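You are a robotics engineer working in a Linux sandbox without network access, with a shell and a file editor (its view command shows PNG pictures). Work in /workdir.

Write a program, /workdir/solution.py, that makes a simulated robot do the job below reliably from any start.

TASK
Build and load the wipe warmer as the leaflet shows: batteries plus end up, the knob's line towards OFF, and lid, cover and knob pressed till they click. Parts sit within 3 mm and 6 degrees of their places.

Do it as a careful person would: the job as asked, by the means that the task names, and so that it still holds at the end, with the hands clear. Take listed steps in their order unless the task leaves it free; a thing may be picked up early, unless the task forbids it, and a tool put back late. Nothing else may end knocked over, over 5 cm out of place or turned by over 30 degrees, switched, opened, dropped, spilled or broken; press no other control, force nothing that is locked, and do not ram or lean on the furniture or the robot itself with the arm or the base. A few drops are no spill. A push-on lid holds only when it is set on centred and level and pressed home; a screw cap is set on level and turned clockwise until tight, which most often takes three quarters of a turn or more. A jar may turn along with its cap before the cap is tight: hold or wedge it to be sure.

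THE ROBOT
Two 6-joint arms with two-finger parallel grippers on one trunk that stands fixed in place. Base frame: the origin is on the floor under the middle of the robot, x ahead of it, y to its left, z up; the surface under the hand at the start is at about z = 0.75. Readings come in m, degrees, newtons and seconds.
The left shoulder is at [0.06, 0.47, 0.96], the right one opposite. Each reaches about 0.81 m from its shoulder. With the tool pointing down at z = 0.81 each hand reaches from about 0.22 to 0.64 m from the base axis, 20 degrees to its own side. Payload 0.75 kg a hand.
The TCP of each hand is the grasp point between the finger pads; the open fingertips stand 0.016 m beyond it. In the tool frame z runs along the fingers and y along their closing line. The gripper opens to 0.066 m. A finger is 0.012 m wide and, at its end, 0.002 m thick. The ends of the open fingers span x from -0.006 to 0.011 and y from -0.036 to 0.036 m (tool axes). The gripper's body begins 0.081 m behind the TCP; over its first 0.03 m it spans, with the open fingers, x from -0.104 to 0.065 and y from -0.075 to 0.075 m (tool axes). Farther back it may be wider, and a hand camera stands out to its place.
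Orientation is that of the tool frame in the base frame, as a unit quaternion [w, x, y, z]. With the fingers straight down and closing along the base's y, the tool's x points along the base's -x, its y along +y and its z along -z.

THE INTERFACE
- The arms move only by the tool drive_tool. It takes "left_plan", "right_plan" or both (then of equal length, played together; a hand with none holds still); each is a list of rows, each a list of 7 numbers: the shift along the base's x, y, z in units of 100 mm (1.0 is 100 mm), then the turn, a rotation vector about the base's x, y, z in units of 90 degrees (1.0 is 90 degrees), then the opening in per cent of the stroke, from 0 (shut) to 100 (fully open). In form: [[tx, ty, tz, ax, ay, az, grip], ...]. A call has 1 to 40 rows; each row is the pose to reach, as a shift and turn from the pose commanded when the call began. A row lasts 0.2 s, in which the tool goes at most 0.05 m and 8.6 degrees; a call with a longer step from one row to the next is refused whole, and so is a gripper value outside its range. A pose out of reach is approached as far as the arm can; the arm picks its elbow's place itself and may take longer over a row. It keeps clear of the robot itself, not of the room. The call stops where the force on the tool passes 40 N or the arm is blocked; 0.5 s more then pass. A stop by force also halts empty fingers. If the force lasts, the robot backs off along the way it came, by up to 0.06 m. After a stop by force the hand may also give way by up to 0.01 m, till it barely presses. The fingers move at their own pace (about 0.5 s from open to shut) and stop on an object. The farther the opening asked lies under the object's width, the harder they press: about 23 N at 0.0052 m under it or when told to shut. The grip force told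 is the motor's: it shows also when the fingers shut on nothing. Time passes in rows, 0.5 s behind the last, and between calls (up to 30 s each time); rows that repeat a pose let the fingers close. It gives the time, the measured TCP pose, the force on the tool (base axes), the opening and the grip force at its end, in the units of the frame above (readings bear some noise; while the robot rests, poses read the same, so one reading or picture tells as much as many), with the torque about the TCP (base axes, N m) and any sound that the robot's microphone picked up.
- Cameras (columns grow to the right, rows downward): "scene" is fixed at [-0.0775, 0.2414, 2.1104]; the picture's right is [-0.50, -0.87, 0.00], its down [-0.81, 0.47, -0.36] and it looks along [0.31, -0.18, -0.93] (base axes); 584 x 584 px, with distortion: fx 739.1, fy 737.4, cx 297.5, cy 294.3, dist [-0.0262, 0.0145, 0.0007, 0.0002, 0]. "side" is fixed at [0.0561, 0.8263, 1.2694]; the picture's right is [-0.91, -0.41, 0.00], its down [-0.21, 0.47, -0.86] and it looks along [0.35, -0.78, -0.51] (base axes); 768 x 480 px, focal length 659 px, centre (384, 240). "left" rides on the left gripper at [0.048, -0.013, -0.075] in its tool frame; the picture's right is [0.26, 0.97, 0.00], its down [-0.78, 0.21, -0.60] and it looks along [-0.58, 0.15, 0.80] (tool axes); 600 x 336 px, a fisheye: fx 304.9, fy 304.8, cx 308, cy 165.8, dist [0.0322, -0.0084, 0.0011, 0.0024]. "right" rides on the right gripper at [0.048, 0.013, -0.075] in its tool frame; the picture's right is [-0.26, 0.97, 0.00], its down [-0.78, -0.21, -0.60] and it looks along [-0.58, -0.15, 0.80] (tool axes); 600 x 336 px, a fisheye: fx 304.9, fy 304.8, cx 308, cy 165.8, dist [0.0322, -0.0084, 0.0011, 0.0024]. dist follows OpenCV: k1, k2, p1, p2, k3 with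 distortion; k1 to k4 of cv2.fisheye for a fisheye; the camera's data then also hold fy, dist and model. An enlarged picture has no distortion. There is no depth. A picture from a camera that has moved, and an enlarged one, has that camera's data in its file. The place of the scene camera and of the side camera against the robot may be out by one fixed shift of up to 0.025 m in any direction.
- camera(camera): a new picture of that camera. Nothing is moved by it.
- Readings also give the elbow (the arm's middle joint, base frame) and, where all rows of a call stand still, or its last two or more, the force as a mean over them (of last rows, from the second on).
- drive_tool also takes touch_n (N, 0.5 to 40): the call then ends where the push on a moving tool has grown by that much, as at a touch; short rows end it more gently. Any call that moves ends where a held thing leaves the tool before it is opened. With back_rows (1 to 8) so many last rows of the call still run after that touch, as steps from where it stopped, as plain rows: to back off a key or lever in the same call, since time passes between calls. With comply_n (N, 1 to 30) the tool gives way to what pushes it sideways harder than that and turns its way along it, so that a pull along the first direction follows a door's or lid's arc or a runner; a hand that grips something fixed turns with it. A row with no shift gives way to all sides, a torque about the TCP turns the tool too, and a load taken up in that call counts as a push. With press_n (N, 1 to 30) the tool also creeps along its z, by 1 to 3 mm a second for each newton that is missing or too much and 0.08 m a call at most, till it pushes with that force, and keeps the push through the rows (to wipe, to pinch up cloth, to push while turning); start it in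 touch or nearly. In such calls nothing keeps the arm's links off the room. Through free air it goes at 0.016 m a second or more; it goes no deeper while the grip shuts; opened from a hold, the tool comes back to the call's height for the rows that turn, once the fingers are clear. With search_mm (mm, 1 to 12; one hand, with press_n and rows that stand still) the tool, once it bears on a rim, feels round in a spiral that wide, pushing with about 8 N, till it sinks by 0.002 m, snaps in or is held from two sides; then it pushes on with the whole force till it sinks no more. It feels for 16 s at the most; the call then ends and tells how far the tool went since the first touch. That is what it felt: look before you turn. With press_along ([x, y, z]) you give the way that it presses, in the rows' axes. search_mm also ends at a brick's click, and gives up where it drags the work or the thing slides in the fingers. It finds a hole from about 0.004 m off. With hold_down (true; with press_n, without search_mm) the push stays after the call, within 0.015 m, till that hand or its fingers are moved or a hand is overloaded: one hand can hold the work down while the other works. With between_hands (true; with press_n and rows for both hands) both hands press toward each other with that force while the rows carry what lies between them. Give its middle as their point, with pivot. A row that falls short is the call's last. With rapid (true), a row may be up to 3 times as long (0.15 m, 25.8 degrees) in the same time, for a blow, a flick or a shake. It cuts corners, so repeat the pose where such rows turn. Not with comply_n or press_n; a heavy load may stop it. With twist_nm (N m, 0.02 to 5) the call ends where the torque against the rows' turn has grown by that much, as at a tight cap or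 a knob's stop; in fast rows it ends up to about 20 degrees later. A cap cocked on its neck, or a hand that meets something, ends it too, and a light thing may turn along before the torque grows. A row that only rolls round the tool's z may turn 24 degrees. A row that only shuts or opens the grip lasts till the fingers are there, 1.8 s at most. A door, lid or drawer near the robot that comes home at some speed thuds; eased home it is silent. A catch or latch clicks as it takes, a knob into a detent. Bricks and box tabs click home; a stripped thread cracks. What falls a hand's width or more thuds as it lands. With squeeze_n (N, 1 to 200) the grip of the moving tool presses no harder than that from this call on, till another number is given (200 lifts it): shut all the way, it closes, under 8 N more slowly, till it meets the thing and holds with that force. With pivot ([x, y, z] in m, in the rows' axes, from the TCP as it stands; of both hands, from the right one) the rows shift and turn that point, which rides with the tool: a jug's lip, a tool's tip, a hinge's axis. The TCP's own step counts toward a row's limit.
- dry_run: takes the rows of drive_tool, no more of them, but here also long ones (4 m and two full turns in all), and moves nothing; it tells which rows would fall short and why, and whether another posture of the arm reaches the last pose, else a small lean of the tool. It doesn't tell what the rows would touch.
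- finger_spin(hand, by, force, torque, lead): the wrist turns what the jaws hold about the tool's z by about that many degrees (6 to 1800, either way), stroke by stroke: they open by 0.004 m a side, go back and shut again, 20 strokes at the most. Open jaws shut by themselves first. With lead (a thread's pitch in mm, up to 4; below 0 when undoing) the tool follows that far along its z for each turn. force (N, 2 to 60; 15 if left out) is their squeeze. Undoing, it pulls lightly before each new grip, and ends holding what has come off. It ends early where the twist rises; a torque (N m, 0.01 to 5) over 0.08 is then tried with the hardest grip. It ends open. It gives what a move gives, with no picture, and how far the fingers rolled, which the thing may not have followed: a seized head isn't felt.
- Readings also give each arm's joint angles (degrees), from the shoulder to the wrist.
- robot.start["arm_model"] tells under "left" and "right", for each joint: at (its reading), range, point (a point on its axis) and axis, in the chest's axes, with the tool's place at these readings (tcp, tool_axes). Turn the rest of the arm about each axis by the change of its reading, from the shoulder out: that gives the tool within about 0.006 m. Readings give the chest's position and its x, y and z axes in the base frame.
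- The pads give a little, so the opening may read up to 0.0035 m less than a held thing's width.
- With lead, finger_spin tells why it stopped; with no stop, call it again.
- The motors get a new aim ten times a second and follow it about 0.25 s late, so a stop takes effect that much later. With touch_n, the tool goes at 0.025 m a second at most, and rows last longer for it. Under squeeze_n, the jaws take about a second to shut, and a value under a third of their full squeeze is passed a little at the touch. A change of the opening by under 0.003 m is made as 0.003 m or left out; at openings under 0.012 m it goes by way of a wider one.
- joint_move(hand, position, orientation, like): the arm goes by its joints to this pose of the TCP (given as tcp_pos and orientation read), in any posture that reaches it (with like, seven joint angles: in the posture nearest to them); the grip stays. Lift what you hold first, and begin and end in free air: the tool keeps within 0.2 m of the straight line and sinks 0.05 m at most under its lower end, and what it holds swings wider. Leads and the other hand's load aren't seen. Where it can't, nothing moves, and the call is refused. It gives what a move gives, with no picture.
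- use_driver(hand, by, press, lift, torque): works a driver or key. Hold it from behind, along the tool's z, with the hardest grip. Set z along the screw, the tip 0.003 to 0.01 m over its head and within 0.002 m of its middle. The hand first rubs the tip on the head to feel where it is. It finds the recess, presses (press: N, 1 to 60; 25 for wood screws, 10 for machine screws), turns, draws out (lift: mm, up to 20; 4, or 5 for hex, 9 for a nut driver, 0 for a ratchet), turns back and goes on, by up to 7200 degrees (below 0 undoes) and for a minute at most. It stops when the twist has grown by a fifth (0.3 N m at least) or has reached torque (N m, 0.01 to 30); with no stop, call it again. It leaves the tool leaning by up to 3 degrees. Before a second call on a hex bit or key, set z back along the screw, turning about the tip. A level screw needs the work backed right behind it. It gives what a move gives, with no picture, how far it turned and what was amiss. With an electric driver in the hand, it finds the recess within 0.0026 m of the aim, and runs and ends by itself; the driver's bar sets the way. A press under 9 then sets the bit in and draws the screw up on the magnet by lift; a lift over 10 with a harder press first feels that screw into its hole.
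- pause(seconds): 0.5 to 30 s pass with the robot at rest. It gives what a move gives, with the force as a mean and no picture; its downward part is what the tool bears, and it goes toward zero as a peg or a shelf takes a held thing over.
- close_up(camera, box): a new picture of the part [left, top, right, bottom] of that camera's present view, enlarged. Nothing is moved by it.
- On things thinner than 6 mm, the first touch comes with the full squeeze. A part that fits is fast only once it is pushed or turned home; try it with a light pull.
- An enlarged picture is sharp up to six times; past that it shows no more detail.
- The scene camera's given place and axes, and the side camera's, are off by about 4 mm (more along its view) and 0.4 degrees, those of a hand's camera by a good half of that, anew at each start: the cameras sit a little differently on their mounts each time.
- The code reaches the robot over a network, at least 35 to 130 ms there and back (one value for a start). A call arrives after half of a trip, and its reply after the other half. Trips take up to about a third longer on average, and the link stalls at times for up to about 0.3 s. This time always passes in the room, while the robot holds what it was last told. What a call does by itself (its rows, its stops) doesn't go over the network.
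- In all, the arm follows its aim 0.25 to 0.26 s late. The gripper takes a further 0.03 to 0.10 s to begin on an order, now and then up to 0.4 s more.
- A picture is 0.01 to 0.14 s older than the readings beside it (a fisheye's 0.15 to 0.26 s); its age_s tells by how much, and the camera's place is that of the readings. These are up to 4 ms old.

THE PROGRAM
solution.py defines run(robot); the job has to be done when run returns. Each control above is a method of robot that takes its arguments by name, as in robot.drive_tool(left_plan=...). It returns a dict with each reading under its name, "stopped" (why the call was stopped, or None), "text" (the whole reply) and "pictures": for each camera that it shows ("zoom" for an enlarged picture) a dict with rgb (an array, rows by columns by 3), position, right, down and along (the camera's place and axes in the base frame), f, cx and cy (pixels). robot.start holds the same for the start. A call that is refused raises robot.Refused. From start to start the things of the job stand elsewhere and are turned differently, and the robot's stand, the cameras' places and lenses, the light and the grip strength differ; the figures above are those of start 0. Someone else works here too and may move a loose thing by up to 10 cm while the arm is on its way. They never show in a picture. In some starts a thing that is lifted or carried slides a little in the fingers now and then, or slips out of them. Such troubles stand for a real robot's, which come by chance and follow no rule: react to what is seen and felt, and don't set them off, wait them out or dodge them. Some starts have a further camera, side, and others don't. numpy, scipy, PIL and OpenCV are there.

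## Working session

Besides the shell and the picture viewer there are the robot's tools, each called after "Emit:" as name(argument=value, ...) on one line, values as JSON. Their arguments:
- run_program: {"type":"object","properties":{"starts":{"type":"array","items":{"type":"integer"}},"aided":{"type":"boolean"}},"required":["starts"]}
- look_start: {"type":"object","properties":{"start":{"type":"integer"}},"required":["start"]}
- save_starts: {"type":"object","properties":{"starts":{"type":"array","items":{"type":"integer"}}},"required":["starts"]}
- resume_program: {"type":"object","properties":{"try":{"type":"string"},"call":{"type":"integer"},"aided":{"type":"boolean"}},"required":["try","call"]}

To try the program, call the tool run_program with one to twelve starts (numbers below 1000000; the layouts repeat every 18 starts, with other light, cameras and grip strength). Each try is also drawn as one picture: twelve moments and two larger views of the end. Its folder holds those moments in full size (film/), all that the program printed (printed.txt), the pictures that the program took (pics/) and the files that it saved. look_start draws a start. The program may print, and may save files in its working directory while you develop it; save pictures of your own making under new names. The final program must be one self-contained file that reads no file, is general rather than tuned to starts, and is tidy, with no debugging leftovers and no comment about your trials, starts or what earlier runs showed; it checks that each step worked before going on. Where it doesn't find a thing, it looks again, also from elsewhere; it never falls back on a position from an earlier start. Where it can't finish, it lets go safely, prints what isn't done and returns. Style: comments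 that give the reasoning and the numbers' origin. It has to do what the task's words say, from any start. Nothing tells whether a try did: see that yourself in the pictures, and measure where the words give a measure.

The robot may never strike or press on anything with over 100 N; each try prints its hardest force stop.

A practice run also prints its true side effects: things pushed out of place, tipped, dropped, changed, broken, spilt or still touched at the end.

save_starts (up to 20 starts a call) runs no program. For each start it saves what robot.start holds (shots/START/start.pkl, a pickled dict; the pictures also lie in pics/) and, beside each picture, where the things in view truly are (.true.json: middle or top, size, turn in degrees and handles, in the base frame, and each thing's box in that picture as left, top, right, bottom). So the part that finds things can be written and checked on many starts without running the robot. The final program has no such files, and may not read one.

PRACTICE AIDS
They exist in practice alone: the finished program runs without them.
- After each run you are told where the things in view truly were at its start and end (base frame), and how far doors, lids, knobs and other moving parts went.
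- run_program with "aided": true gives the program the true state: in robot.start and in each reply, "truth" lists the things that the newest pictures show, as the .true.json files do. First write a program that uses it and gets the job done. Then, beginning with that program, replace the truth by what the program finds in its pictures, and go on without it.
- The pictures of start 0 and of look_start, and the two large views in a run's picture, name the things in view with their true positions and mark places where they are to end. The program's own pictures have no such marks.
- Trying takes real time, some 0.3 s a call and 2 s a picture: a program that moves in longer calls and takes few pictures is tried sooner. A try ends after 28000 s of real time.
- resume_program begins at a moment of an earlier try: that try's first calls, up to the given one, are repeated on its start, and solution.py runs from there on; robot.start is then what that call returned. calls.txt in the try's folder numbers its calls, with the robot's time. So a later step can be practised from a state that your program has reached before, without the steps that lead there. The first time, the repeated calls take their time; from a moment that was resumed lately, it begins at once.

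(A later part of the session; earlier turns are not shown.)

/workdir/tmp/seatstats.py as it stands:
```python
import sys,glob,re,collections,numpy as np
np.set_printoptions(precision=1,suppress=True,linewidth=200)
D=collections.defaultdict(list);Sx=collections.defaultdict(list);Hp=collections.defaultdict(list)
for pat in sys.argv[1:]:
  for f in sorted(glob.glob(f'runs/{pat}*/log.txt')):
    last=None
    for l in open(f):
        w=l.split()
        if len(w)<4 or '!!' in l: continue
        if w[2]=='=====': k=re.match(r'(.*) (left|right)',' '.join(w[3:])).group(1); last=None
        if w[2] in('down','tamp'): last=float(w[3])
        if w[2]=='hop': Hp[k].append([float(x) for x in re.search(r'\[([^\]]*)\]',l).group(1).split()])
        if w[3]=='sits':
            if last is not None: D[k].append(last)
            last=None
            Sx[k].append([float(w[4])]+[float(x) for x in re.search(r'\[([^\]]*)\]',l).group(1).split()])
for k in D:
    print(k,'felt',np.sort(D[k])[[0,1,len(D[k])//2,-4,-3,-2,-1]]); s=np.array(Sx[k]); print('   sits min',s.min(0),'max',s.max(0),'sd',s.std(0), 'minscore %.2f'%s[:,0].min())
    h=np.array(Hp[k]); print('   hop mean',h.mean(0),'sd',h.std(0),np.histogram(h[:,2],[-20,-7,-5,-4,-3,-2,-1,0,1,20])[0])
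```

```bash
cd /workdir && cat src/z_dev.py; grep -v '^ ' runs/025_start140/log.txt | cut -c1-220 | head -80; cat tmp/plan1.py; ls runs/025_start140 | head -60
```

```text
import pickle, time, builtins
np.set_printoptions(precision=1, suppress=True, linewidth=250, legacy='1.25') if np.__version__>='2' else np.set_printoptions(precision=1, suppress=True, linewidth=250)
NM={'warmer housing':HOUSING,'heater plate':HEATER,'twin tub':TUB,'wipe stack':STACK,'press plate':PLATE,'warmer lid':LID,'battery':BATTERY,'battery cover':COVER,'heat knob':KNOB,'parts tray':TRAY,'wipe warmer leaflet':LEAFLET}
DEV={'n':0,'t':0,'truth':{},'calls':0,'pics':0,'t0':time.time()}
def log(*a): builtins.print(*a,file=open('log.txt','a'))
def print(*a,**k):
    builtins.print(*a,**k)
    if DEV['calls']: log('PRINT',*a)
def tpose(t): return flat(t['centre'][0]*1e3,t['centre'][1]*1e3,t['foot_top_z'][0]*1e3,t['yaw'])@shift(y=-96*('leaflet' in t['name']))
class Spy:
    def __init__(s,r): s.r=r; s.start=r.start; s.Refused=r.Refused
    def __getattr__(s,name):
        def call(**kw):
            if name=='drive_tool' and 'open' in DEV:
                k,o=DEV.pop('open')
                for row in list(kw.values())[0][k:]: row[6]=float(min(100,o))
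            r=getattr(s.r,name)(**kw); DEV['calls']+=1; DEV['t']=r.get('t',DEV['t']); DEV['pics']+=name in('close_up','camera')
            if r.get('truth'): DEV['truth']=r['truth']
            extra=[x for x in r['text'].split('\n') if x and not x.startswith(('left_','right_','left joints','right joints','chest','t:','stops so far'))]
            if extra and name not in('close_up','camera'): log('   !!',DEV['calls'],extra)
            return r
        return call
def truth(kind):
    T=DEV['truth']; H=[t for t in T if t['name']=='warmer housing']; P=[t for t in T if NM.get(t['name']) is kind]
    if not H or not P: return ''
    if kind is HOUSING: return 'T%s %s %s'%(H[0]['centre'],H[0]['yaw'],H[0]['tilt'])
    out=[np.r_[(inv(tpose(H[0]))@tpose(t))[:3,3],wrap(t['yaw']-H[0]['yaw']),t['tilt']] for t in P]
    return 'T'+' '.join(str(o) for o in out if norm(o[:2])<130)
def dev(view,tag,items,*info):
    name=''
    if view is not None:
        DEV['n']+=1; name='v%03d'%DEV['n']
        im=view.rgb[...,::-1].copy(); im[view.free==0,0]=90
        for s,p in items:
            for q in Edges(view,s,p).pixel: cv2.circle(im,tuple((q*16).astype(int)),10,(0,0,255),-1,cv2.LINE_AA,4)
        cv2.putText(im,name+tag,(5,20),0,.6,(0,255,255),2); cv2.imwrite(f'{name}_{tag}.jpg',im)
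        pickle.dump((name,tag,DEV['calls'],view.pose,cv2.imencode('.png',view.free)[1],[p for s,p in items]),open('views.pkl','ab'))
    log(' '.join(' '.join(['c%d'%DEV['calls'],'%.0fs'%DEV['t'],name,tag]+[('%.2f'%v if isinstance(v,(float,np.floating)) else str(v)) for v in info]).split()))
def finale(robot):
    robot.close_up(camera='scene',box=[146,146,438,438]); log('real',time.time()-DEV['t0'])
DROP=0.0
import os
RNG=np.random.default_rng(int(''.join(c for c in os.path.basename(os.getcwd()) if c.isdigit()) or 0)); DROPPED=set()
def maybe_drop(tr):
    key=tuple(tr.seat[:3,3])
    if key in DROPPED: return
    DROPPED.add(key)
    if RNG.random()<DROP: DEV['drop']=True
_send=Arm.send
def send(arm,aims):
    if not DEV.pop('drop',0): return _send(arm,aims)
    k=int(RNG.integers(0,min(37,len(aims)-1))); DEV['open']=(k,(arm.width+7)/.66)
    _send(arm,aims[:k+3]); arm.grip(0); log('DROPPED at row',k,'of',len(aims))
    raise Trouble('injected drop')
Arm.send=send
def loose(kind):
    return [(np.array(t['centre'])*1e3,t['yaw'],t['tilt']) for t in DEV['truth'] if NM.get(t['name']) is kind]
def save_case(views,kind,middle,bench,steps,finds):
    top=sorted(finds,key=lambda f:-f[1].score)[:3]; names=[]
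    for i,view in enumerate(views):
        dev(view,'hunt',[(k.shape,f.pose) for k,f in top[:1]],*([middle[:2],[(round(f.score,2),round(f.support),apply(f.pose,k.shape.middle),round(tilt_of(f.pose))) for k,f in top]] if i==0 else [])); names.append('v%03d'%DEV['n'])
    pickle.dump(dict(names=names,kind=kind.name,middle=middle,left=len(steps),housing=bench.housing.pose,table=bench.table.pose,
        things=[(t.kind.name,t.pose) for t in bench.leaflets+bench.trays+bench.parts],truth=DEV['truth']),open('cases.pkl','ab'))
TOPPLE=0
if TOPPLE:
    STEPS=STEPS[7:]
    def maybe_drop(tr):
        key=tuple(tr.seat[:3,3])
        if key in DROPPED: return
        DROPPED.add(key); arm=tr.arm
        if tr.kind is BATTERY:
            a=RNG.random()*6.28; arm.go(moved(arm.tool,np.array([0,0,-10,32*np.cos(a),32*np.sin(a),0])))
        arm.grip(66); raise Trouble('injected drop')
c4 4s v001 findh [0.9, 0.43, 0.34, 0.51]
c6 19s v002 cal 0.87 476.98 [-2.5 -0.8 5.5] 0.94
c8 24s v003 cal 0.92 435.42 [-2.5 -0.8 5.6] 0.92
c12 29s v004 cal 0.92 503.80 [-2.5 -0.8 5.5] 0.96
c14 33s v005 cal 0.88 569.71 [-2.5 -0.8 5.4] 0.93
c17 45s v006 cal 0.89 529.66 [ 4.7 1.4 -4.7] 0.93
c19 49s v007 cal 0.93 580.01 [ 4.7 1.3 -4.6] 0.93
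c21 52s v008 cal 0.90 527.34 [ 4.6 1.3 -4.6] 0.95
c23 57s v009 cal 0.86 496.35 [ 4.7 1.3 -4.5] 0.93
c24 65s calibrated 3.13 [-0.2 0.3 0.1 0.1 -2.3 3.2] [-0.9 0.7 -0.6 1.5 -0.4 -1.3] [ -6.9 -16.5 -9.9 0. 0.1 -0. ]
c25 65s v010 still 0.90 [ 0. 0. 0. -0. -0. -0.]
c27 65s found [] 0.95 2 1
c27 65s loose []
c27 65s == slide right [ -3.7 -53.8 53.1] 15.00 [-140. 10. 0. 0. 0. 0.]
c29 91s v011 hous 0.80 339.41 [ 0.1 -0.8 -0.6 0.1 0.3 0. ]
c31 94s v012 hous 0.84 227.29 [-0.1 -0.5 -0. -0. -0.1 -0.1]
c34 97s v013 hous 0.84 156.64 [-0. 0. -0. -0.1 -0.6 -0. ]
c34 97s haul 8 [529.3 -51.6] -98.37 [-15.6 3.5 0.1] -0.57 8.60 [12.7 10.7 4. ] [ 1.2 -1.1 0.9 0.3 1. 0.5]
c36 99s v014 hous 0.87 163.93 [ 0.2 0.5 -0.1 0.1 0.5 -1.8]
c36 99s haul 7 [507. -59.8] -100.11 [-13.3 11.8 1.8] -0.16 8.60 [13.6 5.4 2.6] [ 2.6 -1.3 1.5 0.8 0.5 0.3]
c38 100s v015 hous 0.87 163.11 [-0.1 0. 0.4 -0.1 -0. 0.1]
c38 100s haul 6 [481. -57.1] -99.15 [-7.3 9.1 0.9] -0.20 8.60 [13.5 1.9 5. ] [ 3.3 -1. 1.1 1.5 0.1 -0.1]
c40 102s v016 hous 0.86 158.92 [-0.1 -0.2 0.2 -0. -0.3 -0.7]
c40 102s haul 5 [467.6 -51.7] -99.40 [-13.9 13.6 1.1] -0.13 8.60 [12.8 -1.8 6.8] [ 4.8 -0.5 0.3 1.6 0.5 0.7]
c44 105s v017 hous 0.81 145.16 [ 0. -0.2 0.1 0.2 0.3 0.3]
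c44 105s haul 4 [433.1 -36.4] -98.57 [ 0.6 -1.7 0.3] -0.12 8.40 [10.8 -1.6 5.9] [ 4.2 -0.6 0.5 1.3 0.5 0.3]
c46 107s v018 hous 0.85 154.18 [-0. -0. 0.4 -0.2 0. -0.5]
c46 107s haul 2 [402.6 -36. ] -98.91 [ 1.1 -2.1 0.6] 0.24 8.60 [12.1 2.8 3.5] [ 3.5 -0.7 0.6 1.3 0.7 -0.3]
c48 108s v019 hous 0.85 152.86 [0. 0.1 0.1 0. 0. 1.1]
c48 108s haul 1 [393. -35.5] -97.54 [ 0.7 -2.5 -0.8] -0.03 8.60 [11.9 4.8 2.8] [ 3.1 -0.7 0.6 0.7 0.8 0.4]
c54 116s v020 hous 0.85 370.05 [-1.2 -0.5 0.3 -0. 0.2 0.6]
c54 116s ===== heater plate left 0.30 5.00 5
c57 130s v021 part 0.94 163.89 [-0.7 -0. -1. -0.2 -0.3 -0.1]
c59 133s v022 part 0.90 130.56 [ 0.3 -0.4 0.7 0.2 0.1 -0.1]
c63 140s far 0.89 0.88 [-0.1 -0. -0.5 0.2 0.2 -0.2]
c63 140s far 0.89 0.89 [-0.1 -0.1 -0.5 0.2 0.2 -0.2]
c63 140s v023 held 0.89 97.96 [-0.1 -0.1 -0.5 0.1 0.1 -0.1] 4.60
c63 140s v024 hous 0.96 313.17 [-1. -0.4 0.3 -0.1 -0.1 -0.1]
c65 142s far 0.88 0.88 [-0. 0.2 -0.3 -0.3 0.1 -0.1]
c65 142s far 0.88 0.79 [ 9.2 0.2 -1.2 -0.3 -0.1 -0. ]
c65 142s v025 held 0.88 98.32 [-0. 0.2 -0.3 -0.3 0.1 -0.1] 4.60
c65 142s v026 hous 0.98 294.18 [-0. 0.9 -0.1 0.1 0.3 0.3]
c68 147s hop 0 [-0.2 -0.5 -7. ] [1.7 0.3 0.8]
c69 149s down 35.51 [ 0.8 -1.6 0.8]
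c70 151s down 22.80 [ 0.8 -1.6 0.2]
c71 153s down 11.60 [-1.8 1.1 1.3]
c72 155s down 1.11 [-3.1 3.9 5.8]
c77 163s tamp 0.11 [-3.3 4.3 4.9]
c81 167s v027 hous 0.97 519.29 [ 0.4 -1.6 0.1 -0.3 -0.2 -0.2]
c81 167s v028 sits 0.90 89.06 [-0.1 -0.5 -0.2 0.5 -0.2 0.2]
c81 167s ===== twin tub left inf 50.00 15.20
PRINT Twin tub, attempt 1: neither arm can bring the twin tub to its place
c84 179s v029 findh [0.9, 0.39, 0.45, 0.51]
c86 179s found ['twin tub'] 0.95 2 1
c86 179s loose []
c92 206s v030 hunt [633.7 304.7] [(0.85, 1316, array([634.4, 305.1, 772.4]), 1), (0.85, 1315, array([634.4, 305.1, 772.4]), 1), (0.85, 1313, array([634.4, 305.1, 772.4]), 1)]
c92 206s v031 hunt
c92 206s v032 hunt
c92 206s ===== twin tub left inf 50.00 15.20
PRINT Twin tub, attempt 2: neither arm can bring the twin tub to its place
c95 242s v033 findh [0.9, 0.39, 0.44, 0.51]
c97 242s found ['twin tub'] 0.95 2 1
c97 242s loose []
c103 269s v034 hunt [633.7 304.7] [(0.87, 1348, array([634.2, 304.8, 772.8]), 0), (0.87, 1347, array([634.2, 304.8, 772.8]), 0), (0.87, 1347, array([634.2, 304.8, 772.8]), 0)]
c103 269s v035 hunt
c103 269s v036 hunt
c103 269s ===== twin tub left inf 50.00 15.20
PRINT Twin tub, attempt 3: neither arm can bring the twin tub to its place
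c106 305s v037 findh [0.9, 0.39, 0.45, 0.51]
c108 305s found ['twin tub'] 0.94 2 1
c108 305s loose []
c114 332s v038 hunt [633.7 304.7] [(0.87, 1344, array([634.2, 304.9, 772.7]), 0), (0.87, 1337, array([634.2, 304.9, 772.7]), 0), (0.87, 1338, array([634.2, 304.9, 772.7]), 0)]
c114 332s v039 hunt
c114 332s v040 hunt
c114 332s ===== twin tub left inf 50.00 15.20
PRINT Twin tub, attempt 4: neither arm can bring the twin tub to its place
c117 368s v041 findh [0.9, 0.39, 0.45, 0.51]
c119 368s found ['twin tub'] 0.95 2 1
c119 368s loose []
c125 395s v042 hunt [633.7 304.7] [(0.86, 1331, array([634.3, 304.9, 772.6]), 0), (0.86, 1330, array([634.3, 304.9, 772.6]), 0), (0.86, 1330, array([634.3, 304.9, 772.6]), 1)]
from sdata import *
import time
st=pickle.load(open('/workdir/shots/0/start.pkl','rb'))
class R: start=st
def bench_of(s):
    b=Bench(R); T=truths(s)
    if s==6: T.append((TRAY,flat(486,267,750,-99)))
    for k,p in T:
        if k is HOUSING: b.housing.pose=p
        else: (b.trays if k is TRAY else b.leaflets if k is LEAFLET else b.parts).append(Thing(k,p))
    if not b.leaflets:
        m=(b.trays[0].pose+b.trays[1].pose)/2; b.leaflets=[Thing(LEAFLET,flat(*m[:3,3],yaw_of(m))@shift(y=165))]
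    return b
if __name__=='__main__':
  arms=[Arm(R,'left'),Arm(R,'right')]
  for s in list(range(18))[int(sys.argv[1])::2]:
    b=bench_of(s); o=[]
    for n,(kind,seat) in enumerate(STEPS):
        for _ in range(5):
            t=time.time(); ahead=choices_ahead(b,arms,STEPS[n:]); c=[a.least(b.housing.pose[None])[0] for a in ahead]
            plan=(max(c) if kind is LID else c[0])>2.5 and plan_slide(b,arms,ahead)
            if not plan: break
            g,path=plan; o.append('<%s %s L%d %s n%d %.0fs>'%(g.arm.side[0],apply(g.pose,TIP)[:2].round().astype(int),180-tilt_of(g.pose)+.5,between(b.housing.pose,path[-1])[[0,1,5]].round().astype(int),len(path),time.time()-t)); b.housing.pose=path[-1]
        g=ahead[0].best(b.housing.pose,0); o.append('%s%d:%.1f'%(g.arm.side[0],180-tilt_of(g.pose)+.5,g.cost))
        b.parts.remove(ahead[0].part); b.housing.kind.shape.add(kind.shape,seat[:3,3])
    print(s,' '.join(' '.join(o).split()),flush=True)
calls.txt
cases.pkl
film
film.png
log.txt
pics
printed.txt
solution.py
v001_findh.jpg
v002_cal.jpg
v003_cal.jpg
v004_cal.jpg
v005_cal.jpg
v006_cal.jpg
v007_cal.jpg
v008_cal.jpg
v009_cal.jpg
v010_still.jpg
v011_hous.jpg
v012_hous.jpg
v013_hous.jpg
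v014_hous.jpg
v015_hous.jpg
v016_hous.jpg
v017_hous.jpg
v018_hous.jpg
v019_hous.jpg
v020_hous.jpg
v021_part.jpg
v022_part.jpg
v023_held.jpg
v024_hous.jpg
v025_held.jpg
v026_hous.jpg
v027_hous.jpg
v028_sits.jpg
v029_findh.jpg
v030_hunt.jpg
v031_hunt.jpg
v032_hunt.jpg
v033_findh.jpg
v034_hunt.jpg
v035_hunt.jpg
v036_hunt.jpg
v037_findh.jpg
v038_hunt.jpg
v039_hunt.jpg
v040_hunt.jpg
v041_findh.jpg
v042_hunt.jpg
v043_hunt.jpg
v044_hunt.jpg
v045_findh.jpg
v046_hunt.jpg
v047_hunt.jpg
v048_hunt.jpg
v049_findh.jpg
v050_hunt.jpg
v051_hunt.jpg
v052_hunt.jpg
```

```bash
cd /workdir && cp -r src bak/src_025 && grep -n -B28 -A22 'PRINT' runs/025_start139/log.txt | cut -c1-200 | head -120; echo ------; grep -n -B22 -A22 'PRINT' runs/025_start148/log.txt | cut -c1-200 | head -80
```

```text
22-c35 102s v016 hous 0.93 233.69 [-0.3 -0.3 -0.1 0. 0. 0. ]
23-c41 111s hop 0 [ 0.8 0.9 -9. ] [-0.2 0.9 1. ]
24-c42 113s down 32.39 [ 0.2 -1.9 0.2]
25-c43 114s down 19.96 [-2.7 4.1 -0.2]
26-c44 116s down 10.01 [ 0.7 -0.3 0.2]
27-c45 118s down 1.05 [-4.4 6.2 4.7]
28-c50 126s tamp 0.19 [ 1.8 -3. 9. ]
29-c54 131s v017 hous 0.95 601.89 [-0. 0.6 0.1 -0. -0.1 -0. ]
30-c54 131s v018 sits 0.87 72.52 [ 0.5 -0.4 -0.1 0.3 -0.1 -0.4]
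31-c54 131s ===== twin tub left 0.59 7.50 15.20
32-c56 136s v019 part 0.91 452.62 [ 1.5 -0.8 -3.9 -0.3 -0.1 -0.8]
33-c59 141s v020 part 0.90 389.89 [-0.2 -0.2 -0.9 0.3 0.2 0. ]
34-c63 149s v021 held 0.92 341.80 [ 0.4 0.1 0.1 -0.1 0.3 -0. ] 14.30
35-c63 149s v022 hous 0.95 284.95 [ 0.1 0.1 -0.4 -0.1 0.2 0.1]
36-c65 151s v023 held 0.93 349.26 [-0. 0. -0.1 -0.1 0. 0. ] 14.30
37-c65 151s v024 hous 0.88 270.71 [ 0.1 -0.2 -0.1 -0.1 0. 0. ]
38-c67 155s hop 0 [-0.1 -0.5 -6.1] [ 0.4 -0.5 0.6]
39-c68 157s down 34.20 [ 0.7 -1. 0.8]
40-c69 159s down 21.49 [-0.4 1.3 0. ]
41-c70 161s down 12.02 [1.5 0.8 1. ]
42-c71 163s down 0.32 [-4. 6. 7.]
43-c76 171s tamp 0.10 [ 2.3 -1.5 4.1]
44-c80 176s v025 hous 0.95 587.91 [ 0.1 0. -0. -0.1 0. -0.1]
45-c80 176s v026 sits 0.87 342.40 [-0.3 0.5 -0. 0.3 0.6 0.2]
46-c80 176s ===== wipe stack left 0.83 0.00 53
47-c82 180s v027 part 0.99 113.24 [ 1.4 -1. -1.1 -0.2 -0.7 -0.7]
48-c84 183s v028 part 0.94 110.26 [-0.1 -0.1 -0.3 -0.3 0.3 0.2]
49-   !! 86 ['stopped in row 7 (left hand): the held thing left the tool; the commanded pose is now the measured one']
50:PRINT Wipe stack, attempt 1: stopped in row 7 (left hand): the held thing left the tool; the commanded pose is now the measured one
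51-c92 197s v029 findh [0.84, 0.41, 0.37, 0.47]
52-c96 206s found ['wipe stack', 'wipe stack'] 0.91 2 1
53-c96 206s loose []
54-c102 224s v030 hunt [394.6 183.2] [(0.99, 358, array([396.7, 183. , 765.1]), 1), (0.99, 358, array([396.7, 183. , 765.1]), 1), (0.99, 358, array([396.7, 183. , 765.1]), 1)]
55-c102 224s v031 hunt
56-c102 224s v032 hunt
57-c102 224s ===== wipe stack left 0.82 0.00 53
58-c104 242s v033 part 0.99 112.52 [ 0.1 -1.1 -1.8 -0.2 -1.5 -0. ]
59:PRINT Wipe stack, attempt 2: the fingers did not get to their place
60-c110 254s v034 findh [0.84, 0.42, 0.37, 0.48]
61-c112 254s found ['wipe stack', 'wipe stack'] 0.90 2 1
62-c112 254s loose []
63-c118 282s v035 hunt [533.7 171.4] [(0.98, 365, array([534.7, 170.9, 764.9]), 0), (0.97, 364, array([534.7, 170.9, 764.9]), 0), (0.97, 364, array([534.7, 170.9, 764.8]), 0)]
64-c118 282s v036 hunt
65-c118 282s v037 hunt
66-c124 305s v038 hunt [434.5 231.6] [(0.96, 348, array([436.8, 231.4, 765. ]), 1), (0.96, 348, array([436.8, 231.4, 765. ]), 1), (0.96, 348, array([436.8, 231.4, 765. ]), 1)]
67-c124 305s v039 hunt
68-c124 305s v040 hunt
69-c124 305s ===== wipe stack left 0.80 0.00 53
70-c126 324s v041 part 1.00 113.81 [-0.3 -0.6 -2.4 0.2 1.7 0.3]
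71-c128 327s v042 part 0.92 107.59 [-0.5 -0.3 -0.2 -0.2 -1.2 -0.2]
72-c132 335s far 0.90 0.90 [-0.3 0.2 -0.7 0. -0.5 0. ]
73-c132 335s far 0.90 0.90 [-0.3 0.2 -0.7 0.1 -0.5 0. ]
74-c132 335s v043 held 0.90 100.16 [-0.3 0.2 -0.7 0. -0.5 0. ] 51.70
75-c132 335s v044 hous 0.88 291.19 [-0.8 -0.6 -0.5 -0.3 0.3 -0.8]
76-c134 338s far 0.87 0.88 [ 0. -0. -0. 0. 0.1 0.1]
77-c134 338s far 0.87 0.88 [ 0. -0. -0. 0. 0.1 0.1]
78-c134 338s v045 held 0.87 97.39 [ 0. -0. -0. 0. 0. 0.1] 51.70
79-c134 338s v046 hous 0.88 262.62 [ 0.1 -0.1 -0.1 0. -0.1 -0. ]
80-c137 343s hop 0 [ 0.3 0.4 -6.3] [-0.8 0.7 -0.1]
81-c138 344s down 33.17 [ 3.1 -4.3 -1.4]
--
200-c327 675s v111 held 0.91 75.24 [-0. 0. 0.3 -0.4 -0.1 -8. ] 26.70
201-c327 675s v112 hous 0.86 200.07 [-0.6 2.1 -0.3 -0.7 0.2 -0.5]
202-c329 678s v113 held 0.92 75.80 [-0.1 0. 0.1 -0. 0. 0.5] 26.70
203-c329 678s v114 hous 0.91 212.81 [-0.1 -0.1 0.3 0. -0.1 0. ]
204-c333 685s hop 0 [ 0.1 -0.3 -2.2] [-0.9 -3.5 13.2]
205-c336 690s hop 1 [ 0.1 0.2 -2.6] [-1.7 -0.8 11.4]
206-c339 696s hop 2 [-0.1 0.1 -2.1] [-3.3 -3.3 8.2]
207-c341 698s v115 held 0.92 75.81 [-0.2 -0.1 -0.1 0.1 -0.1 0.2] 26.70
208-c341 698s v116 hous 0.92 207.14 [-0.2 0. -0.1 -0. -0. -0. ]
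209-c343 702s hop 3 [-0.1 1.3 -1.3] [ 0.4 -0.1 7.7]
210-c348 710s hop 4 [-1.2 0.5 -1. ] [ 0.3 0. 12.3]
211-c350 714s hop 5 [ 1.1 -0.1 -6.1] [0.4 0.6 1.4]
212-c351 716s down 0.71 [-0.6 -1. 11.6]
213-c352 716s v117 held 0.95 77.68 [-0. 0.1 -0.5 0. -0.1 -0.7] 26.70
214-c352 716s v118 hous 0.93 202.11 [ 0.1 -0.2 -0.1 0.1 -0.1 0. ]
215-c352 716s trim [ 0.5 -0.7 1.2 -0.2 0.1 0.6]
216-c353 718s push 10 [1.2 1. 9.9] 26.70
217-c354 718s v119 held 0.94 77.83 [ 0.1 0.1 -0.2 0. -0.1 -0.3] 26.70
218-c354 718s v120 hous 0.93 201.55 [-0.1 -0.2 -0.1 0.1 -0. 0.1]
219-c354 718s trim [ 0.4 -0.6 1.6 -0.4 0.1 0.9]
220-c355 720s push 16 [-0.1 -0.8 13.5] 26.70
221-c356 720s v121 held 0.94 77.83 [ 0.1 0. -0.2 -0. -0.1 -0. ] 26.70
222-c356 720s v122 hous 0.92 199.87 [-0. -0. -0.1 0. -0.1 0. ]
223-c356 720s trim [-0. -0.7 1.4 -0.4 0.2 0.7]
224-   !! 357 ['heard: snap']
225-c357 722s push 22 [ 0.6 0.6 19.1] 26.70
226-c363 729s v123 hous 0.89 309.04 [ 0.3 0.1 0.5 0.4 0.3 -0.2]
227-c363 729s v124 sits 0.88 62.20 [-0.4 -0.7 1.5 0.1 -0.1 0.8]
228:PRINT The wipe warmer is built and loaded.
229-real 1056.4522337913513
------
70-c122 266s v041 hous 0.83 191.32 [ 0.3 -0.2 -0.3 -0.4 -0.1 -2.9]
71-c122 266s haul 1 [ 425.1 -100. ] -5.33 [-17.2 20.7 3.5] 0.51 11.00 [10.4 -3.5 7.1] [ 3.7 -0.5 0.4 1.6 0.5 0.1]
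72-c124 268s v042 hous 0.84 195.22 [-0. -0. -0.2 0.1 -0.1 -1.8]
73-c124 268s haul 1 [425.2 -99.8] -5.37 [-17.2 20.5 3.6] 1.30 11.20 [ 8.2 -10.8 6.7] [ 5.7 -0.3 0. 2.4 0.1 -0.9]
74-c126 270s v043 hous 0.83 221.11 [-0. -0.4 0.1 -1. 0. -0.9]
75-c126 270s haul 1 [406.4 -78.9] -4.51 [ 1.6 -0.4 2.7] 4.24 11.80 [ 7.8 -5.7 3.3] [ 4.5 -0.1 -0.3 2.2 0.3 -1.2]
76-c132 278s v044 hous 0.75 477.64 [-2.6 4.5 -2.1 -1.1 -0.8 0. ]
77-c132 278s ===== wipe stack left 4.30 22.50 53
78-c135 300s v045 part 1.00 136.74 [-2.9 0. 3.7 0.1 0.9 0.7]
79-c138 304s v046 part 0.99 127.01 [-0.2 0.2 -0.2 -0.3 -1.1 0.1]
80-c142 314s v047 held 0.92 109.27 [-0.8 -0. -1. 0.4 0.9 0.4] 51.80
81-c142 314s v048 hous 0.73 325.31 [ 0.2 3.5 -4.7 0.1 -2.1 0.3]
82-c144 317s far 0.87 0.96 [-0.1 0.1 0.7 -0.3 -1.1 -0.1]
83-c144 317s v049 held 0.96 115.93 [-0.1 0.1 0.7 -0.3 -1.1 -0.1] 51.80
84-c144 317s v050 hous 0.80 273.32 [ 0. -0.3 0.7 0.1 0.2 0.1]
85-c150 326s hop 0 [ 1.7 -1.3 1.7] [ 1. 1.2 11.9]
86-c156 335s hop 1 [-0.7 0.1 -6.8] [-1.9 1.9 1.7]
87-c157 337s down 33.54 [ 5.5 -9.2 -1.8]
88-c162 346s tamp 4.40 [ 0.7 -0.8 9.9]
89-c163 347s push 6 [-1.4 0.9 5.6] 0.00
90-c164 349s push 12 [-2.2 2.2 9.3] 0.00
91-c165 350s push 20 [-2.4 1. 17.1] 0.00
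92:PRINT Wipe stack, attempt 1: the wipe stack does not go home
93-c172 363s v051 findh [0.87, 0.38, 0.49, 0.54]
94-c174 363s found ['wipe stack'] 0.90 2 1
95-c174 363s loose []
96-c180 390s v052 hunt [584.1 144.1] [(0.66, 85, array([714.5, 55.5, 740.6]), 6), (0.62, 164, array([729.2, 257.8, 741.8]), 9), (0.61, 166, array([731.3, 264.5, 741.4]), 9)]
97-c180 390s v053 hunt
98-c180 390s v054 hunt
99-c187 432s v055 hunt [404.4 -72.1] [(0.99, 122, array([402.5, -73.2, 776.2]), 1), (0.99, 122, array([402.5, -73.3, 776.4]), 1), (0.99, 122, array([402.6, -73.3, 776.4]), 1)]
100-c187 432s v056 hunt
101-c187 432s v057 hunt
102-c190 463s v058 hous 0.83 592.11 [ 0.2 0.5 0.1 0.5 -0.3 0.6]
103-c192 470s tamp 0.36 [-3.4 7.1 6.5]
104-c196 475s v059 hous 0.84 658.33 [-0.1 -0.5 -0.2 -0. 0. 0. ]
105-c196 475s v060 sits 0.00 0.00 [-0. -0.3 1.3 -0.2 -0.1 0.1]
106-c199 478s v061 hous 0.86 679.10 [ 0.2 0.1 0. 0. -0. -0. ]
107-c199 478s v062 sits 0.59 22.35 [ 1.8 -0.6 -0.1 -0.1 0.1 0.9]
108-c199 478s ===== press plate right 0.18 0.00 22
109-c202 493s v063 part 0.94 190.02 [ 2.1 0.5 -1.3 -0.4 -0.5 0.5]
110-c204 496s v064 part 0.90 173.41 [-0.6 -0.1 0.4 0.1 -0.1 -0.1]
111-c208 505s v065 held 0.90 136.95 [ 0.1 -0.2 -0.2 0.1 0.2 0. ] 21.30
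112-c208 505s v066 hous 0.89 373.80 [-0.3 -0.8 -0.2 -0.2 -0.1 -0.1]
113-c210 507s v067 held 0.91 138.66 [ 0.1 0.1 -0.3 -0.2 0.2 -0. ] 21.30
114-c210 507s v068 hous 0.91 377.16 [ 0.2 0. 0.1 -0. 0.2 -0.1]
--
200-c350 738s v116 part 0.87 102.21 [-0.1 -0.2 -1.1 0.7 0.4 0.6]
201-c354 748s v117 held 0.94 83.24 [-1.4 0. -0.9 -0. 0.2 -0.3] 27.00
202-c354 748s v118 hous 0.92 226.44 [-0.2 0.4 0.1 0.3 -0.1 -0. ]
203-c356 750s v119 held 0.95 82.70 [-0. -0. 0.1 -0. 0. -0.3] 27.00
204-c356 750s v120 hous 0.92 208.66 [-0. -0.1 -0.5 0.2 -0. -0.1]
205-c361 758s hop 0 [-0.4 0.2 -6.4] [0.4 0.2 0.7]
206-c362 759s down 2.13 [-1.9 -1.9 6.9]
207-c363 759s v121 held 0.96 84.18 [ 0.1 0. -0.4 -0. -0.1 -0. ] 27.00
208-c363 759s v122 hous 0.92 185.12 [ 0. -0.1 -0.3 -0. -0.1 0.1]
209-c363 759s trim [ 0.2 -0.2 2.8 0.1 -0.1 -0.4]
210-c364 761s push 10 [-3. -1.5 7.6] 27.00
211-c365 761s v123 held 0.96 84.14 [ 0.1 0. -0.2 -0. 0. -0.3] 27.00
212-c365 761s v124 hous 0.91 186.58 [-0. 0. -0.1 -0. -0. 0. ]
213-c365 761s trim [-0.3 -0.7 2.9 -0. 0.1 -0.1]
214-c366 763s push 16 [ 3. 1.7 16.7] 27.00
215-c367 763s v125 held 0.96 84.01 [ 0. 0. -0. -0. 0. -0.] 27.00
216-c367 763s v126 hous 0.94 191.73 [ 0.3 0. -0.2 0. -0.1 0. ]
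217-c367 763s trim [-0.2 -0.8 2.9 -0.2 0. -0.2]
218-   !! 368 ['heard: snap']
219-c368 765s push 22 [ 4.1 4.5 19.7] 27.00
220-c374 772s v127 hous 0.88 317.44 [-0.4 0.1 1.1 -0.2 0.3 -0.1]
221-c374 772s v128 sits 0.95 70.23 [ 0.2 0.1 0.8 -0. -0.1 0.3]
222:PRINT The wipe warmer is built and loaded.
223-real 1117.4437084197998
```

```bash
cd /workdir && cat tmp/plan2.py; cat sub.py; cd tmp && python3 seatstats.py 025 | head -70
```

```text
from plan1 import *
def synth(k):
    rng=np.random.default_rng(k)
    while True:
        b=bench_of(int(rng.integers(18))); L,Rr=sorted(b.trays,key=lambda t:-t.pose[1,3])
        mid=(L.pose[:3,3]+Rr.pose[:3,3])/2; d=L.pose[:3,3]-Rr.pose[:3,3]; F=flat(*mid,np.degrees(np.arctan2(d[1],d[0]))-90)
        G=turn(z=rng.uniform(-13.5,13.5))@shift(rng.uniform(365,495),rng.uniform(-10,65),mid[2]); e=(rng.uniform(565,650)-norm(d))/2
        for t in b.trays+b.parts:
            own=inv(F)@t.pose; t.pose=G@shift(y=e*np.sign(own[1,3]))@own
        for t in b.leaflets: t.pose=G@inv(F)@t.pose
        b.housing.pose=G@flat(rng.uniform(-40,40),rng.uniform(-40,60),0,rng.uniform(-180,180))
        rim=apply(b.housing.pose,np.insert(outline(226,116,0,5)[0],2,5,axis=1))
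        if min(TRAY.shape.distance(apply(inv(t.pose),rim)).min() for t in b.trays)>15: return b,G
if __name__=='__main__':
  arms=[Arm(R,'left'),Arm(R,'right')]
  for s in eval(sys.argv[1]):
    b,G=synth(s); o=[]; worst=0; head='%s H%s/%d'%(G[:2,3].round(),b.housing.pose[:2,3].round(),yaw_of(b.housing.pose)); ns=0
    for n,(kind,seat) in enumerate(STEPS):
        for left in (4,3,2,1,0):
            ahead=choices_ahead(b,arms,STEPS[n:]); c=[a.least(b.housing.pose[None])[0] for a in ahead]
            plan=left and (max(c) if kind is LID else c[0])>2.5 and plan_slide(b,arms,ahead,*([0] if plan_slide.__code__.co_argcount>3 else []))
            if not plan: break
            ns+=1
            g,path=plan; o.append('<%s %s L%d %s>'%(g.arm.side[0],apply(g.pose,TIP)[:2].round().astype(int),180-tilt_of(g.pose)+.5,between(b.housing.pose,path[-1])[[0,1,5]].round().astype(int))); b.housing.pose=path[-1]
        g=ahead[0].best(b.housing.pose,0); o.append('%s%d:%.1f'%(g.arm.side[0],180-tilt_of(g.pose)+.5,g.cost)); worst=max(worst,g.cost)
        b.parts.remove(ahead[0].part); b.housing.kind.shape.add(kind.shape,seat[:3,3])
    print('%.1f'%worst,'n%d'%ns,s,head,' '.join(' '.join(o).split()),flush=True)
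def sub(f,a,b):
    import glob
    f=glob.glob('/workdir/src/'+f+'*.py')[0]; s=open(f).read(); assert s.count(a)==1,(f,a,s.count(a)); open(f,'w').write(s.replace(a,b))
```

```bash
cd /workdir && cat mont.py | head -20; sed -n 1,70p runs/025_start148/log.txt | cut -c1-170; cat tmp/seatstats.py; cd runs/025_start148; ls v04[4-9]* v050* v06[0-2]*
```

```text
import sys, cv2, numpy as np
def mont(files, out, cols=2, scale=1.0):
    ims=[cv2.imread(f) if isinstance(f,str) else f for f in files]
    ims=[cv2.resize(i,None,fx=scale,fy=scale,interpolation=cv2.INTER_AREA if scale<1 else cv2.INTER_CUBIC) for i in ims]
    h=max(i.shape[0] for i in ims); w=max(i.shape[1] for i in ims)
    rows=(len(ims)+cols-1)//cols
    M=np.zeros((rows*h,cols*w,3),np.uint8)
    for k,i in enumerate(ims):
        r,c=divmod(k,cols); M[r*h:r*h+i.shape[0],c*w:c*w+i.shape[1]]=i
    cv2.imwrite(out,M)
if __name__=='__main__':
    mont(sys.argv[4:],sys.argv[1],int(sys.argv[2]),float(sys.argv[3]))
c4 5s v001 findh [0.89, 0.31, 0.38, 0.39]
c6 19s v002 cal 0.86 495.17 [ 3.7 0.2 -7. ] 0.84
c8 25s v003 cal 0.86 518.01 [ 3.6 0.2 -6.8] 0.88
c10 30s v004 cal 0.85 504.24 [ 3.7 0.2 -7. ] 0.83
c12 37s v005 cal 0.83 431.96 [ 3.7 0.1 -7. ] 0.92
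c15 50s v006 cal 0.87 480.44 [-0.7 5. 0. ] 0.93
c17 56s v007 cal 0.85 509.77 [-0.7 5. 0.1] 0.92
c19 62s v008 cal 0.92 483.13 [-0.6 5. -0.1] 0.93
c21 66s v009 cal 0.88 529.59 [-0.7 5. 0. ] 0.90
c22 74s calibrated 4.37 [-0.1 0.6 -0.4 1.4 1.3 -1.9] [ 0.4 0.8 -0.7 -0.7 0.3 1.5] [12.6 8.8 -2.7 0.3 -0.1 0.5]
c23 74s v010 still 0.89 [-0. -0.1 0. -0.1 0. -0. ]
c25 74s found [] 0.89 2 1
c25 74s loose []
c25 74s ===== heater plate left 2.12 17.50 5
c27 95s v011 part 0.95 190.11 [-1.4 -0. 3.3 0.4 -0.3 0.7]
c30 100s v012 part 0.92 132.18 [-0.4 -1.1 -0. -0.2 0.3 0.2]
c34 108s v013 held 0.93 100.51 [ 0.4 0.1 -0. -0.4 0.1 -0.2] 4.50
c34 108s v014 hous 0.94 246.36 [-0.3 0.9 -0.7 0.2 0. -0. ]
c36 110s v015 held 0.91 99.12 [-0.1 -0.1 0.1 -0.1 -0.2 0.1] 4.50
c36 110s v016 hous 0.94 177.27 [ 0. 0. 0.6 -0.2 0. -0. ]
c38 113s hop 0 [-1. 0.6 -8.6] [ 0.8 -1.1 -0.4]
c39 115s down 35.64 [ 0.8 -1.4 0.7]
c40 117s down 18.54 [ 2.2 -3.4 0. ]
c41 118s down 10.34 [-4.7 6.2 1.1]
c42 120s down 0.61 [-2.6 3.3 4.7]
c47 128s tamp 0.18 [-2.9 5.4 2.9]
c51 133s v017 hous 0.91 504.12 [ 0.2 -0.1 0. 0.2 -0.2 0.1]
c51 133s v018 sits 0.92 81.33 [-0.1 -0.2 0.2 0.1 0.3 0. ]
c51 133s ===== twin tub left 2.23 17.50 15.20
c53 139s v019 part 0.83 438.02 [-2.2 0.6 1.5 0.1 0.3 0.6]
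c55 143s v020 part 0.83 284.33 [-0.3 -0.1 0.2 0.2 0. -0.1]
c59 152s far 0.84 0.84 [ 0.6 0. 0. 0. 0.1 -0. ]
c59 152s far 0.84 0.86 [ 0.6 0. -0. 0. 0. -0.1]
c59 152s v021 held 0.84 246.36 [ 0.6 0. 0. 0. 0.1 -0. ] 14.20
c59 152s v022 hous 0.97 177.60 [ 0.5 -0.2 0. 0.1 0.3 -0. ]
c61 154s far 0.84 0.86 [-0.1 -0. 0. 0. -0.2 0. ]
c61 154s far 0.84 0.84 [-0.1 -0. 0. 0. -0.1 0. ]
c61 154s v023 held 0.84 247.28 [-0.1 -0. 0. 0. -0.1 0. ] 14.20
c61 154s v024 hous 0.92 123.95 [-0.1 0.5 0.5 -0.1 -0.1 -0.1]
c67 163s hop 0 [-1.7 0.6 -7.1] [-3.3 4.4 -0.2]
c68 165s down 28.35 [-4. 5.1 0.2]
c69 167s down 15.33 [ 1. -0.9 0.9]
c70 169s down -0.40 [ 0.2 -0.1 4.1]
c75 177s tamp 0.39 [ 0.1 -1.4 2.1]
c79 181s v025 hous 0.90 520.94 [-0.3 -0.7 -0.6 0.1 -0.4 0.1]
c79 181s v026 sits 0.84 340.52 [-0.4 -0.2 -0. -0. 0.1 -0.2]
c79 181s ===== wipe stack left 2.29 15.00 53
c81 188s v027 part 0.98 130.20 [-2.3 -0.9 4.9 0.1 0.9 0.9]
c85 193s v028 part 0.99 134.41 [ 0.1 0. -0.3 -0.4 -1. 0.2]
c89 201s v029 held 0.99 121.84 [-0. 0.2 -0.3 0.5 -0.1 0.5] 51.80
c89 201s v030 hous 0.88 298.72 [-0.7 0.6 -1. -0.2 0.3 -0.1]
c91 204s v031 held 0.91 112.91 [ 0. -0.1 -0.2 -0.3 0.1 -0.1] 51.80
c91 204s v032 hous 0.84 223.49 [ 0.3 0. 1.2 0.4 -0. 0. ]
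c96 211s hop 0 [-0.8 0.8 -6.3] [ 0.9 -0.8 0.7]
c97 213s down 33.25 [-3.8 6.4 -0.2]
c102 222s tamp 0.34 [ 0.2 -1. 2.3]
c106 227s v033 hous 0.87 588.47 [ 0.3 -0.4 -0. 0.1 -0.3 0.1]
c106 227s v034 sits 0.60 33.13 [ 1.8 -1.5 -1. 0.2 0.2 0.3]
c106 227s == slide right [ -2.9 -52.3 53. ] 0.00 [-30. -20. 0. 0. 0. -10.]
c109 247s v035 hous 0.88 495.52 [-0.4 -0.9 0.2 -0. -0. -0. ]
c111 251s v036 hous 0.91 260.27 [-0.4 -1. -0.3 -0.1 -0.2 0. ]
c114 258s v037 hous 0.83 193.79 [ 0.2 -0.1 0.2 -0.4 -0.1 -0.1]
c114 258s haul 3 [437.6 -61.9] 8.16 [ 10.3 -17.4 0. ] 0.95 10.90 [1.8 9. 6.2] [-1.8 -0.4 0. -0.9 0.6 -0.6]
c116 260s v038 hous 0.82 207.01 [ 0.1 -0.3 -0.2 -1.4 -0.3 0.8]
c116 260s haul 3 [437.5 -65. ] 8.99 [ 10.5 -14.3 -0.8] 1.22 10.90 [-0.7 11.7 5.5] [-3.3 -0.4 0.1 -1.8 1.3 -0.8]
c118 262s v039 hous 0.87 201.11 [-0.2 0.3 0.7 0.3 0.2 -1.6]
c118 262s haul 2 [436.4 -89.3] 4.54 [-8.4 10. -1.3] 0.28 11.00 [ 6.3 12.5 5.2] [-1.8 -0.8 0.9 -1.1 0.5 0.7]
c120 264s v040 hous 0.83 184.23 [ 0.2 0.1 0.2 0.3 0.3 -4.4]
c120 264s haul 1 [ 431.7 -103. ] -3.06 [-23.7 23.7 1.3] -0.62 11.00 [13.7 6.3 4.7] [ 1.6 -0.7 0.7 0.5 0.9 0.9]
c122 266s v041 hous 0.83 191.32 [ 0.3 -0.2 -0.3 -0.4 -0.1 -2.9]
import sys,glob,re,collections,numpy as np
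np.set_printoptions(precision=1,suppress=True,linewidth=200)
D=collections.defaultdict(list);Sx=collections.defaultdict(list);Hp=collections.defaultdict(list)
for pat in sys.argv[1:]:
  for f in sorted(glob.glob(f'runs/{pat}*/log.txt')):
    last=None
    for l in open(f):
        w=l.split()
        if len(w)<4 or '!!' in l: continue
        if w[2]=='=====': k=re.match(r'(.*) (left|right)',' '.join(w[3:])).group(1); last=None
        if w[2] in('down','tamp'): last=float(w[3])
        if w[2]=='hop': Hp[k].append([float(x) for x in re.search(r'\[([^\]]*)\]',l).group(1).split()])
        if w[3]=='sits':
            if last is not None: D[k].append(last)
            last=None
            Sx[k].append([float(w[4])]+[float(x) for x in re.search(r'\[([^\]]*)\]',l).group(1).split()])
for k in D:
    print(k,'felt',np.sort(D[k])[[0,1,len(D[k])//2,-4,-3,-2,-1]]); s=np.array(Sx[k]); print('   sits min',s.min(0),'max',s.max(0),'sd',s.std(0), 'minscore %.2f'%s[:,0].min())
    h=np.array(Hp[k]); print('   hop mean',h.mean(0),'sd',h.std(0),np.histogram(h[:,2],[-20,-7,-5,-4,-3,-2,-1,0,1,20])[0])
v044_hous.jpg
v045_part.jpg
v046_part.jpg
v047_held.jpg
v048_hous.jpg
v049_held.jpg
v050_hous.jpg
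v060_sits.jpg
v061_hous.jpg
v062_sits.jpg
```

```bash
cd /workdir && d=runs/025_start148; python3 mont.py tmp/m148.png 2 0.9 $d/v044* $d/v048* $d/v050* $d/v034* $d/v060* $d/v062*; python3 tmp/seatstats.py 023 025
```

```text
heater plate felt [-0.8 -0.8  0.1  0.5  0.6  0.8  1.1]
   sits min [ 0.8 -0.8 -0.9 -1.2 -0.4 -0.7 -0.4] max [1.  0.9 1.  0.7 0.8 0.4 0.6] sd [0.  0.5 0.5 0.4 0.3 0.3 0.2] minscore 0.85
   hop mean [-0.   0.4 -7.4] sd [0.6 0.5 0.9] [17  8  0  0  0  0  0  0  0]
twin tub felt [-0.7 -0.5  0.   0.2  0.4  0.5  0.5]
   sits min [ 0.8 -0.6 -1.1 -0.4 -0.7 -0.7 -0.3] max [0.9 0.9 0.5 1.  1.4 0.6 0.4] sd [0.  0.4 0.5 0.3 0.5 0.4 0.2] minscore 0.75
   hop mean [-0.2  0.3 -6.7] sd [0.6 0.4 0.7] [10 15  0  0  0  0  0  0  0]
wipe stack felt [-0.7 -0.5  0.1  0.8  0.8  0.9  1.5]
   sits min [ 0.  -1.8 -2.1 -2.4 -0.5 -0.5 -1.3] max [1.  2.2 1.4 2.5 0.2 0.4 0.9] sd [0.2 1.  0.9 0.9 0.1 0.2 0.3] minscore 0.00
   hop mean [-0.   0.2 -6.2] sd [0.7 0.8 1.6] [14 29  3  0  1  0  0  0  1]
press plate felt [-0.5 -0.4  0.4  1.2  1.9  2.6  2.9]
   sits min [ 0.8 -1.7 -1.2 -2.  -1.3 -0.7 -0.9] max [1.  1.2 1.9 0.9 1.  0.9 1.2] sd [0.  0.6 0.7 0.6 0.5 0.4 0.3] minscore 0.79
   hop mean [ 0.   0.6 -7.2] sd [0.9 0.7 1.7] [31 12  1  1  1  0  1  0  0]
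lid felt [0.7 0.7 1.3 1.6 1.7 2.  2.3]
   sits min [ 0.9 -0.7 -0.4  0.7 -0.8 -0.1 -0.6] max [1.  0.4 0.5 1.7 0.5 0.6 0.6] sd [0.  0.3 0.2 0.3 0.4 0.2 0.3] minscore 0.89
   hop mean [ 0.  -0.2 -4.1] sd [0.6 0.6 0.9] [ 0  2 19  2  5  0  0  0  0]
battery felt [-1.4 -1.4 -0.6  0.4  0.6  0.7  0.9]
   sits min [ 0.3 -0.2 -0.4 -3.3 -0.4 -0.4  0. ] max [ 1.   1.9  1.8 -0.1  0.1  0.5  0.1] sd [0.1 0.5 0.5 0.6 0.1 0.2 0. ] minscore 0.34
   hop mean [ 0.1  0.2 -5.2] sd [0.8 0.9 2.2] [ 7 34  5  0  2  4  4  1  0]
battery cover felt [-0.1 -0.1  0.5  1.9  2.4  2.7  2.8]
   sits min [ 0.9 -0.6 -0.6 -2.1 -1.  -0.8 -0.7] max [ 1.   1.   1.  -0.4  0.5  0.7  0.7] sd [0.  0.4 0.6 0.4 0.5 0.4 0.3] minscore 0.94
   hop mean [ 0.1 -0.  -4.2] sd [0.4 0.5 1.2] [ 0 10  2  9  2  1  0  0  0]
knob felt [0.7 1.1 1.8 2.2 2.7 2.7 3.3]
   sits min [ 0.8 -0.6 -0.7 -0.1 -0.4 -0.5 -1.5] max [1.  0.4 0.4 2.6 0.6 0.3 0.9] sd [0.  0.3 0.2 0.6 0.2 0.2 0.6] minscore 0.82
   hop mean [ 0.2  0.1 -4.2] sd [0.5 0.5 2.3] [ 2 15  6  0  5  9  2  0  0]
```

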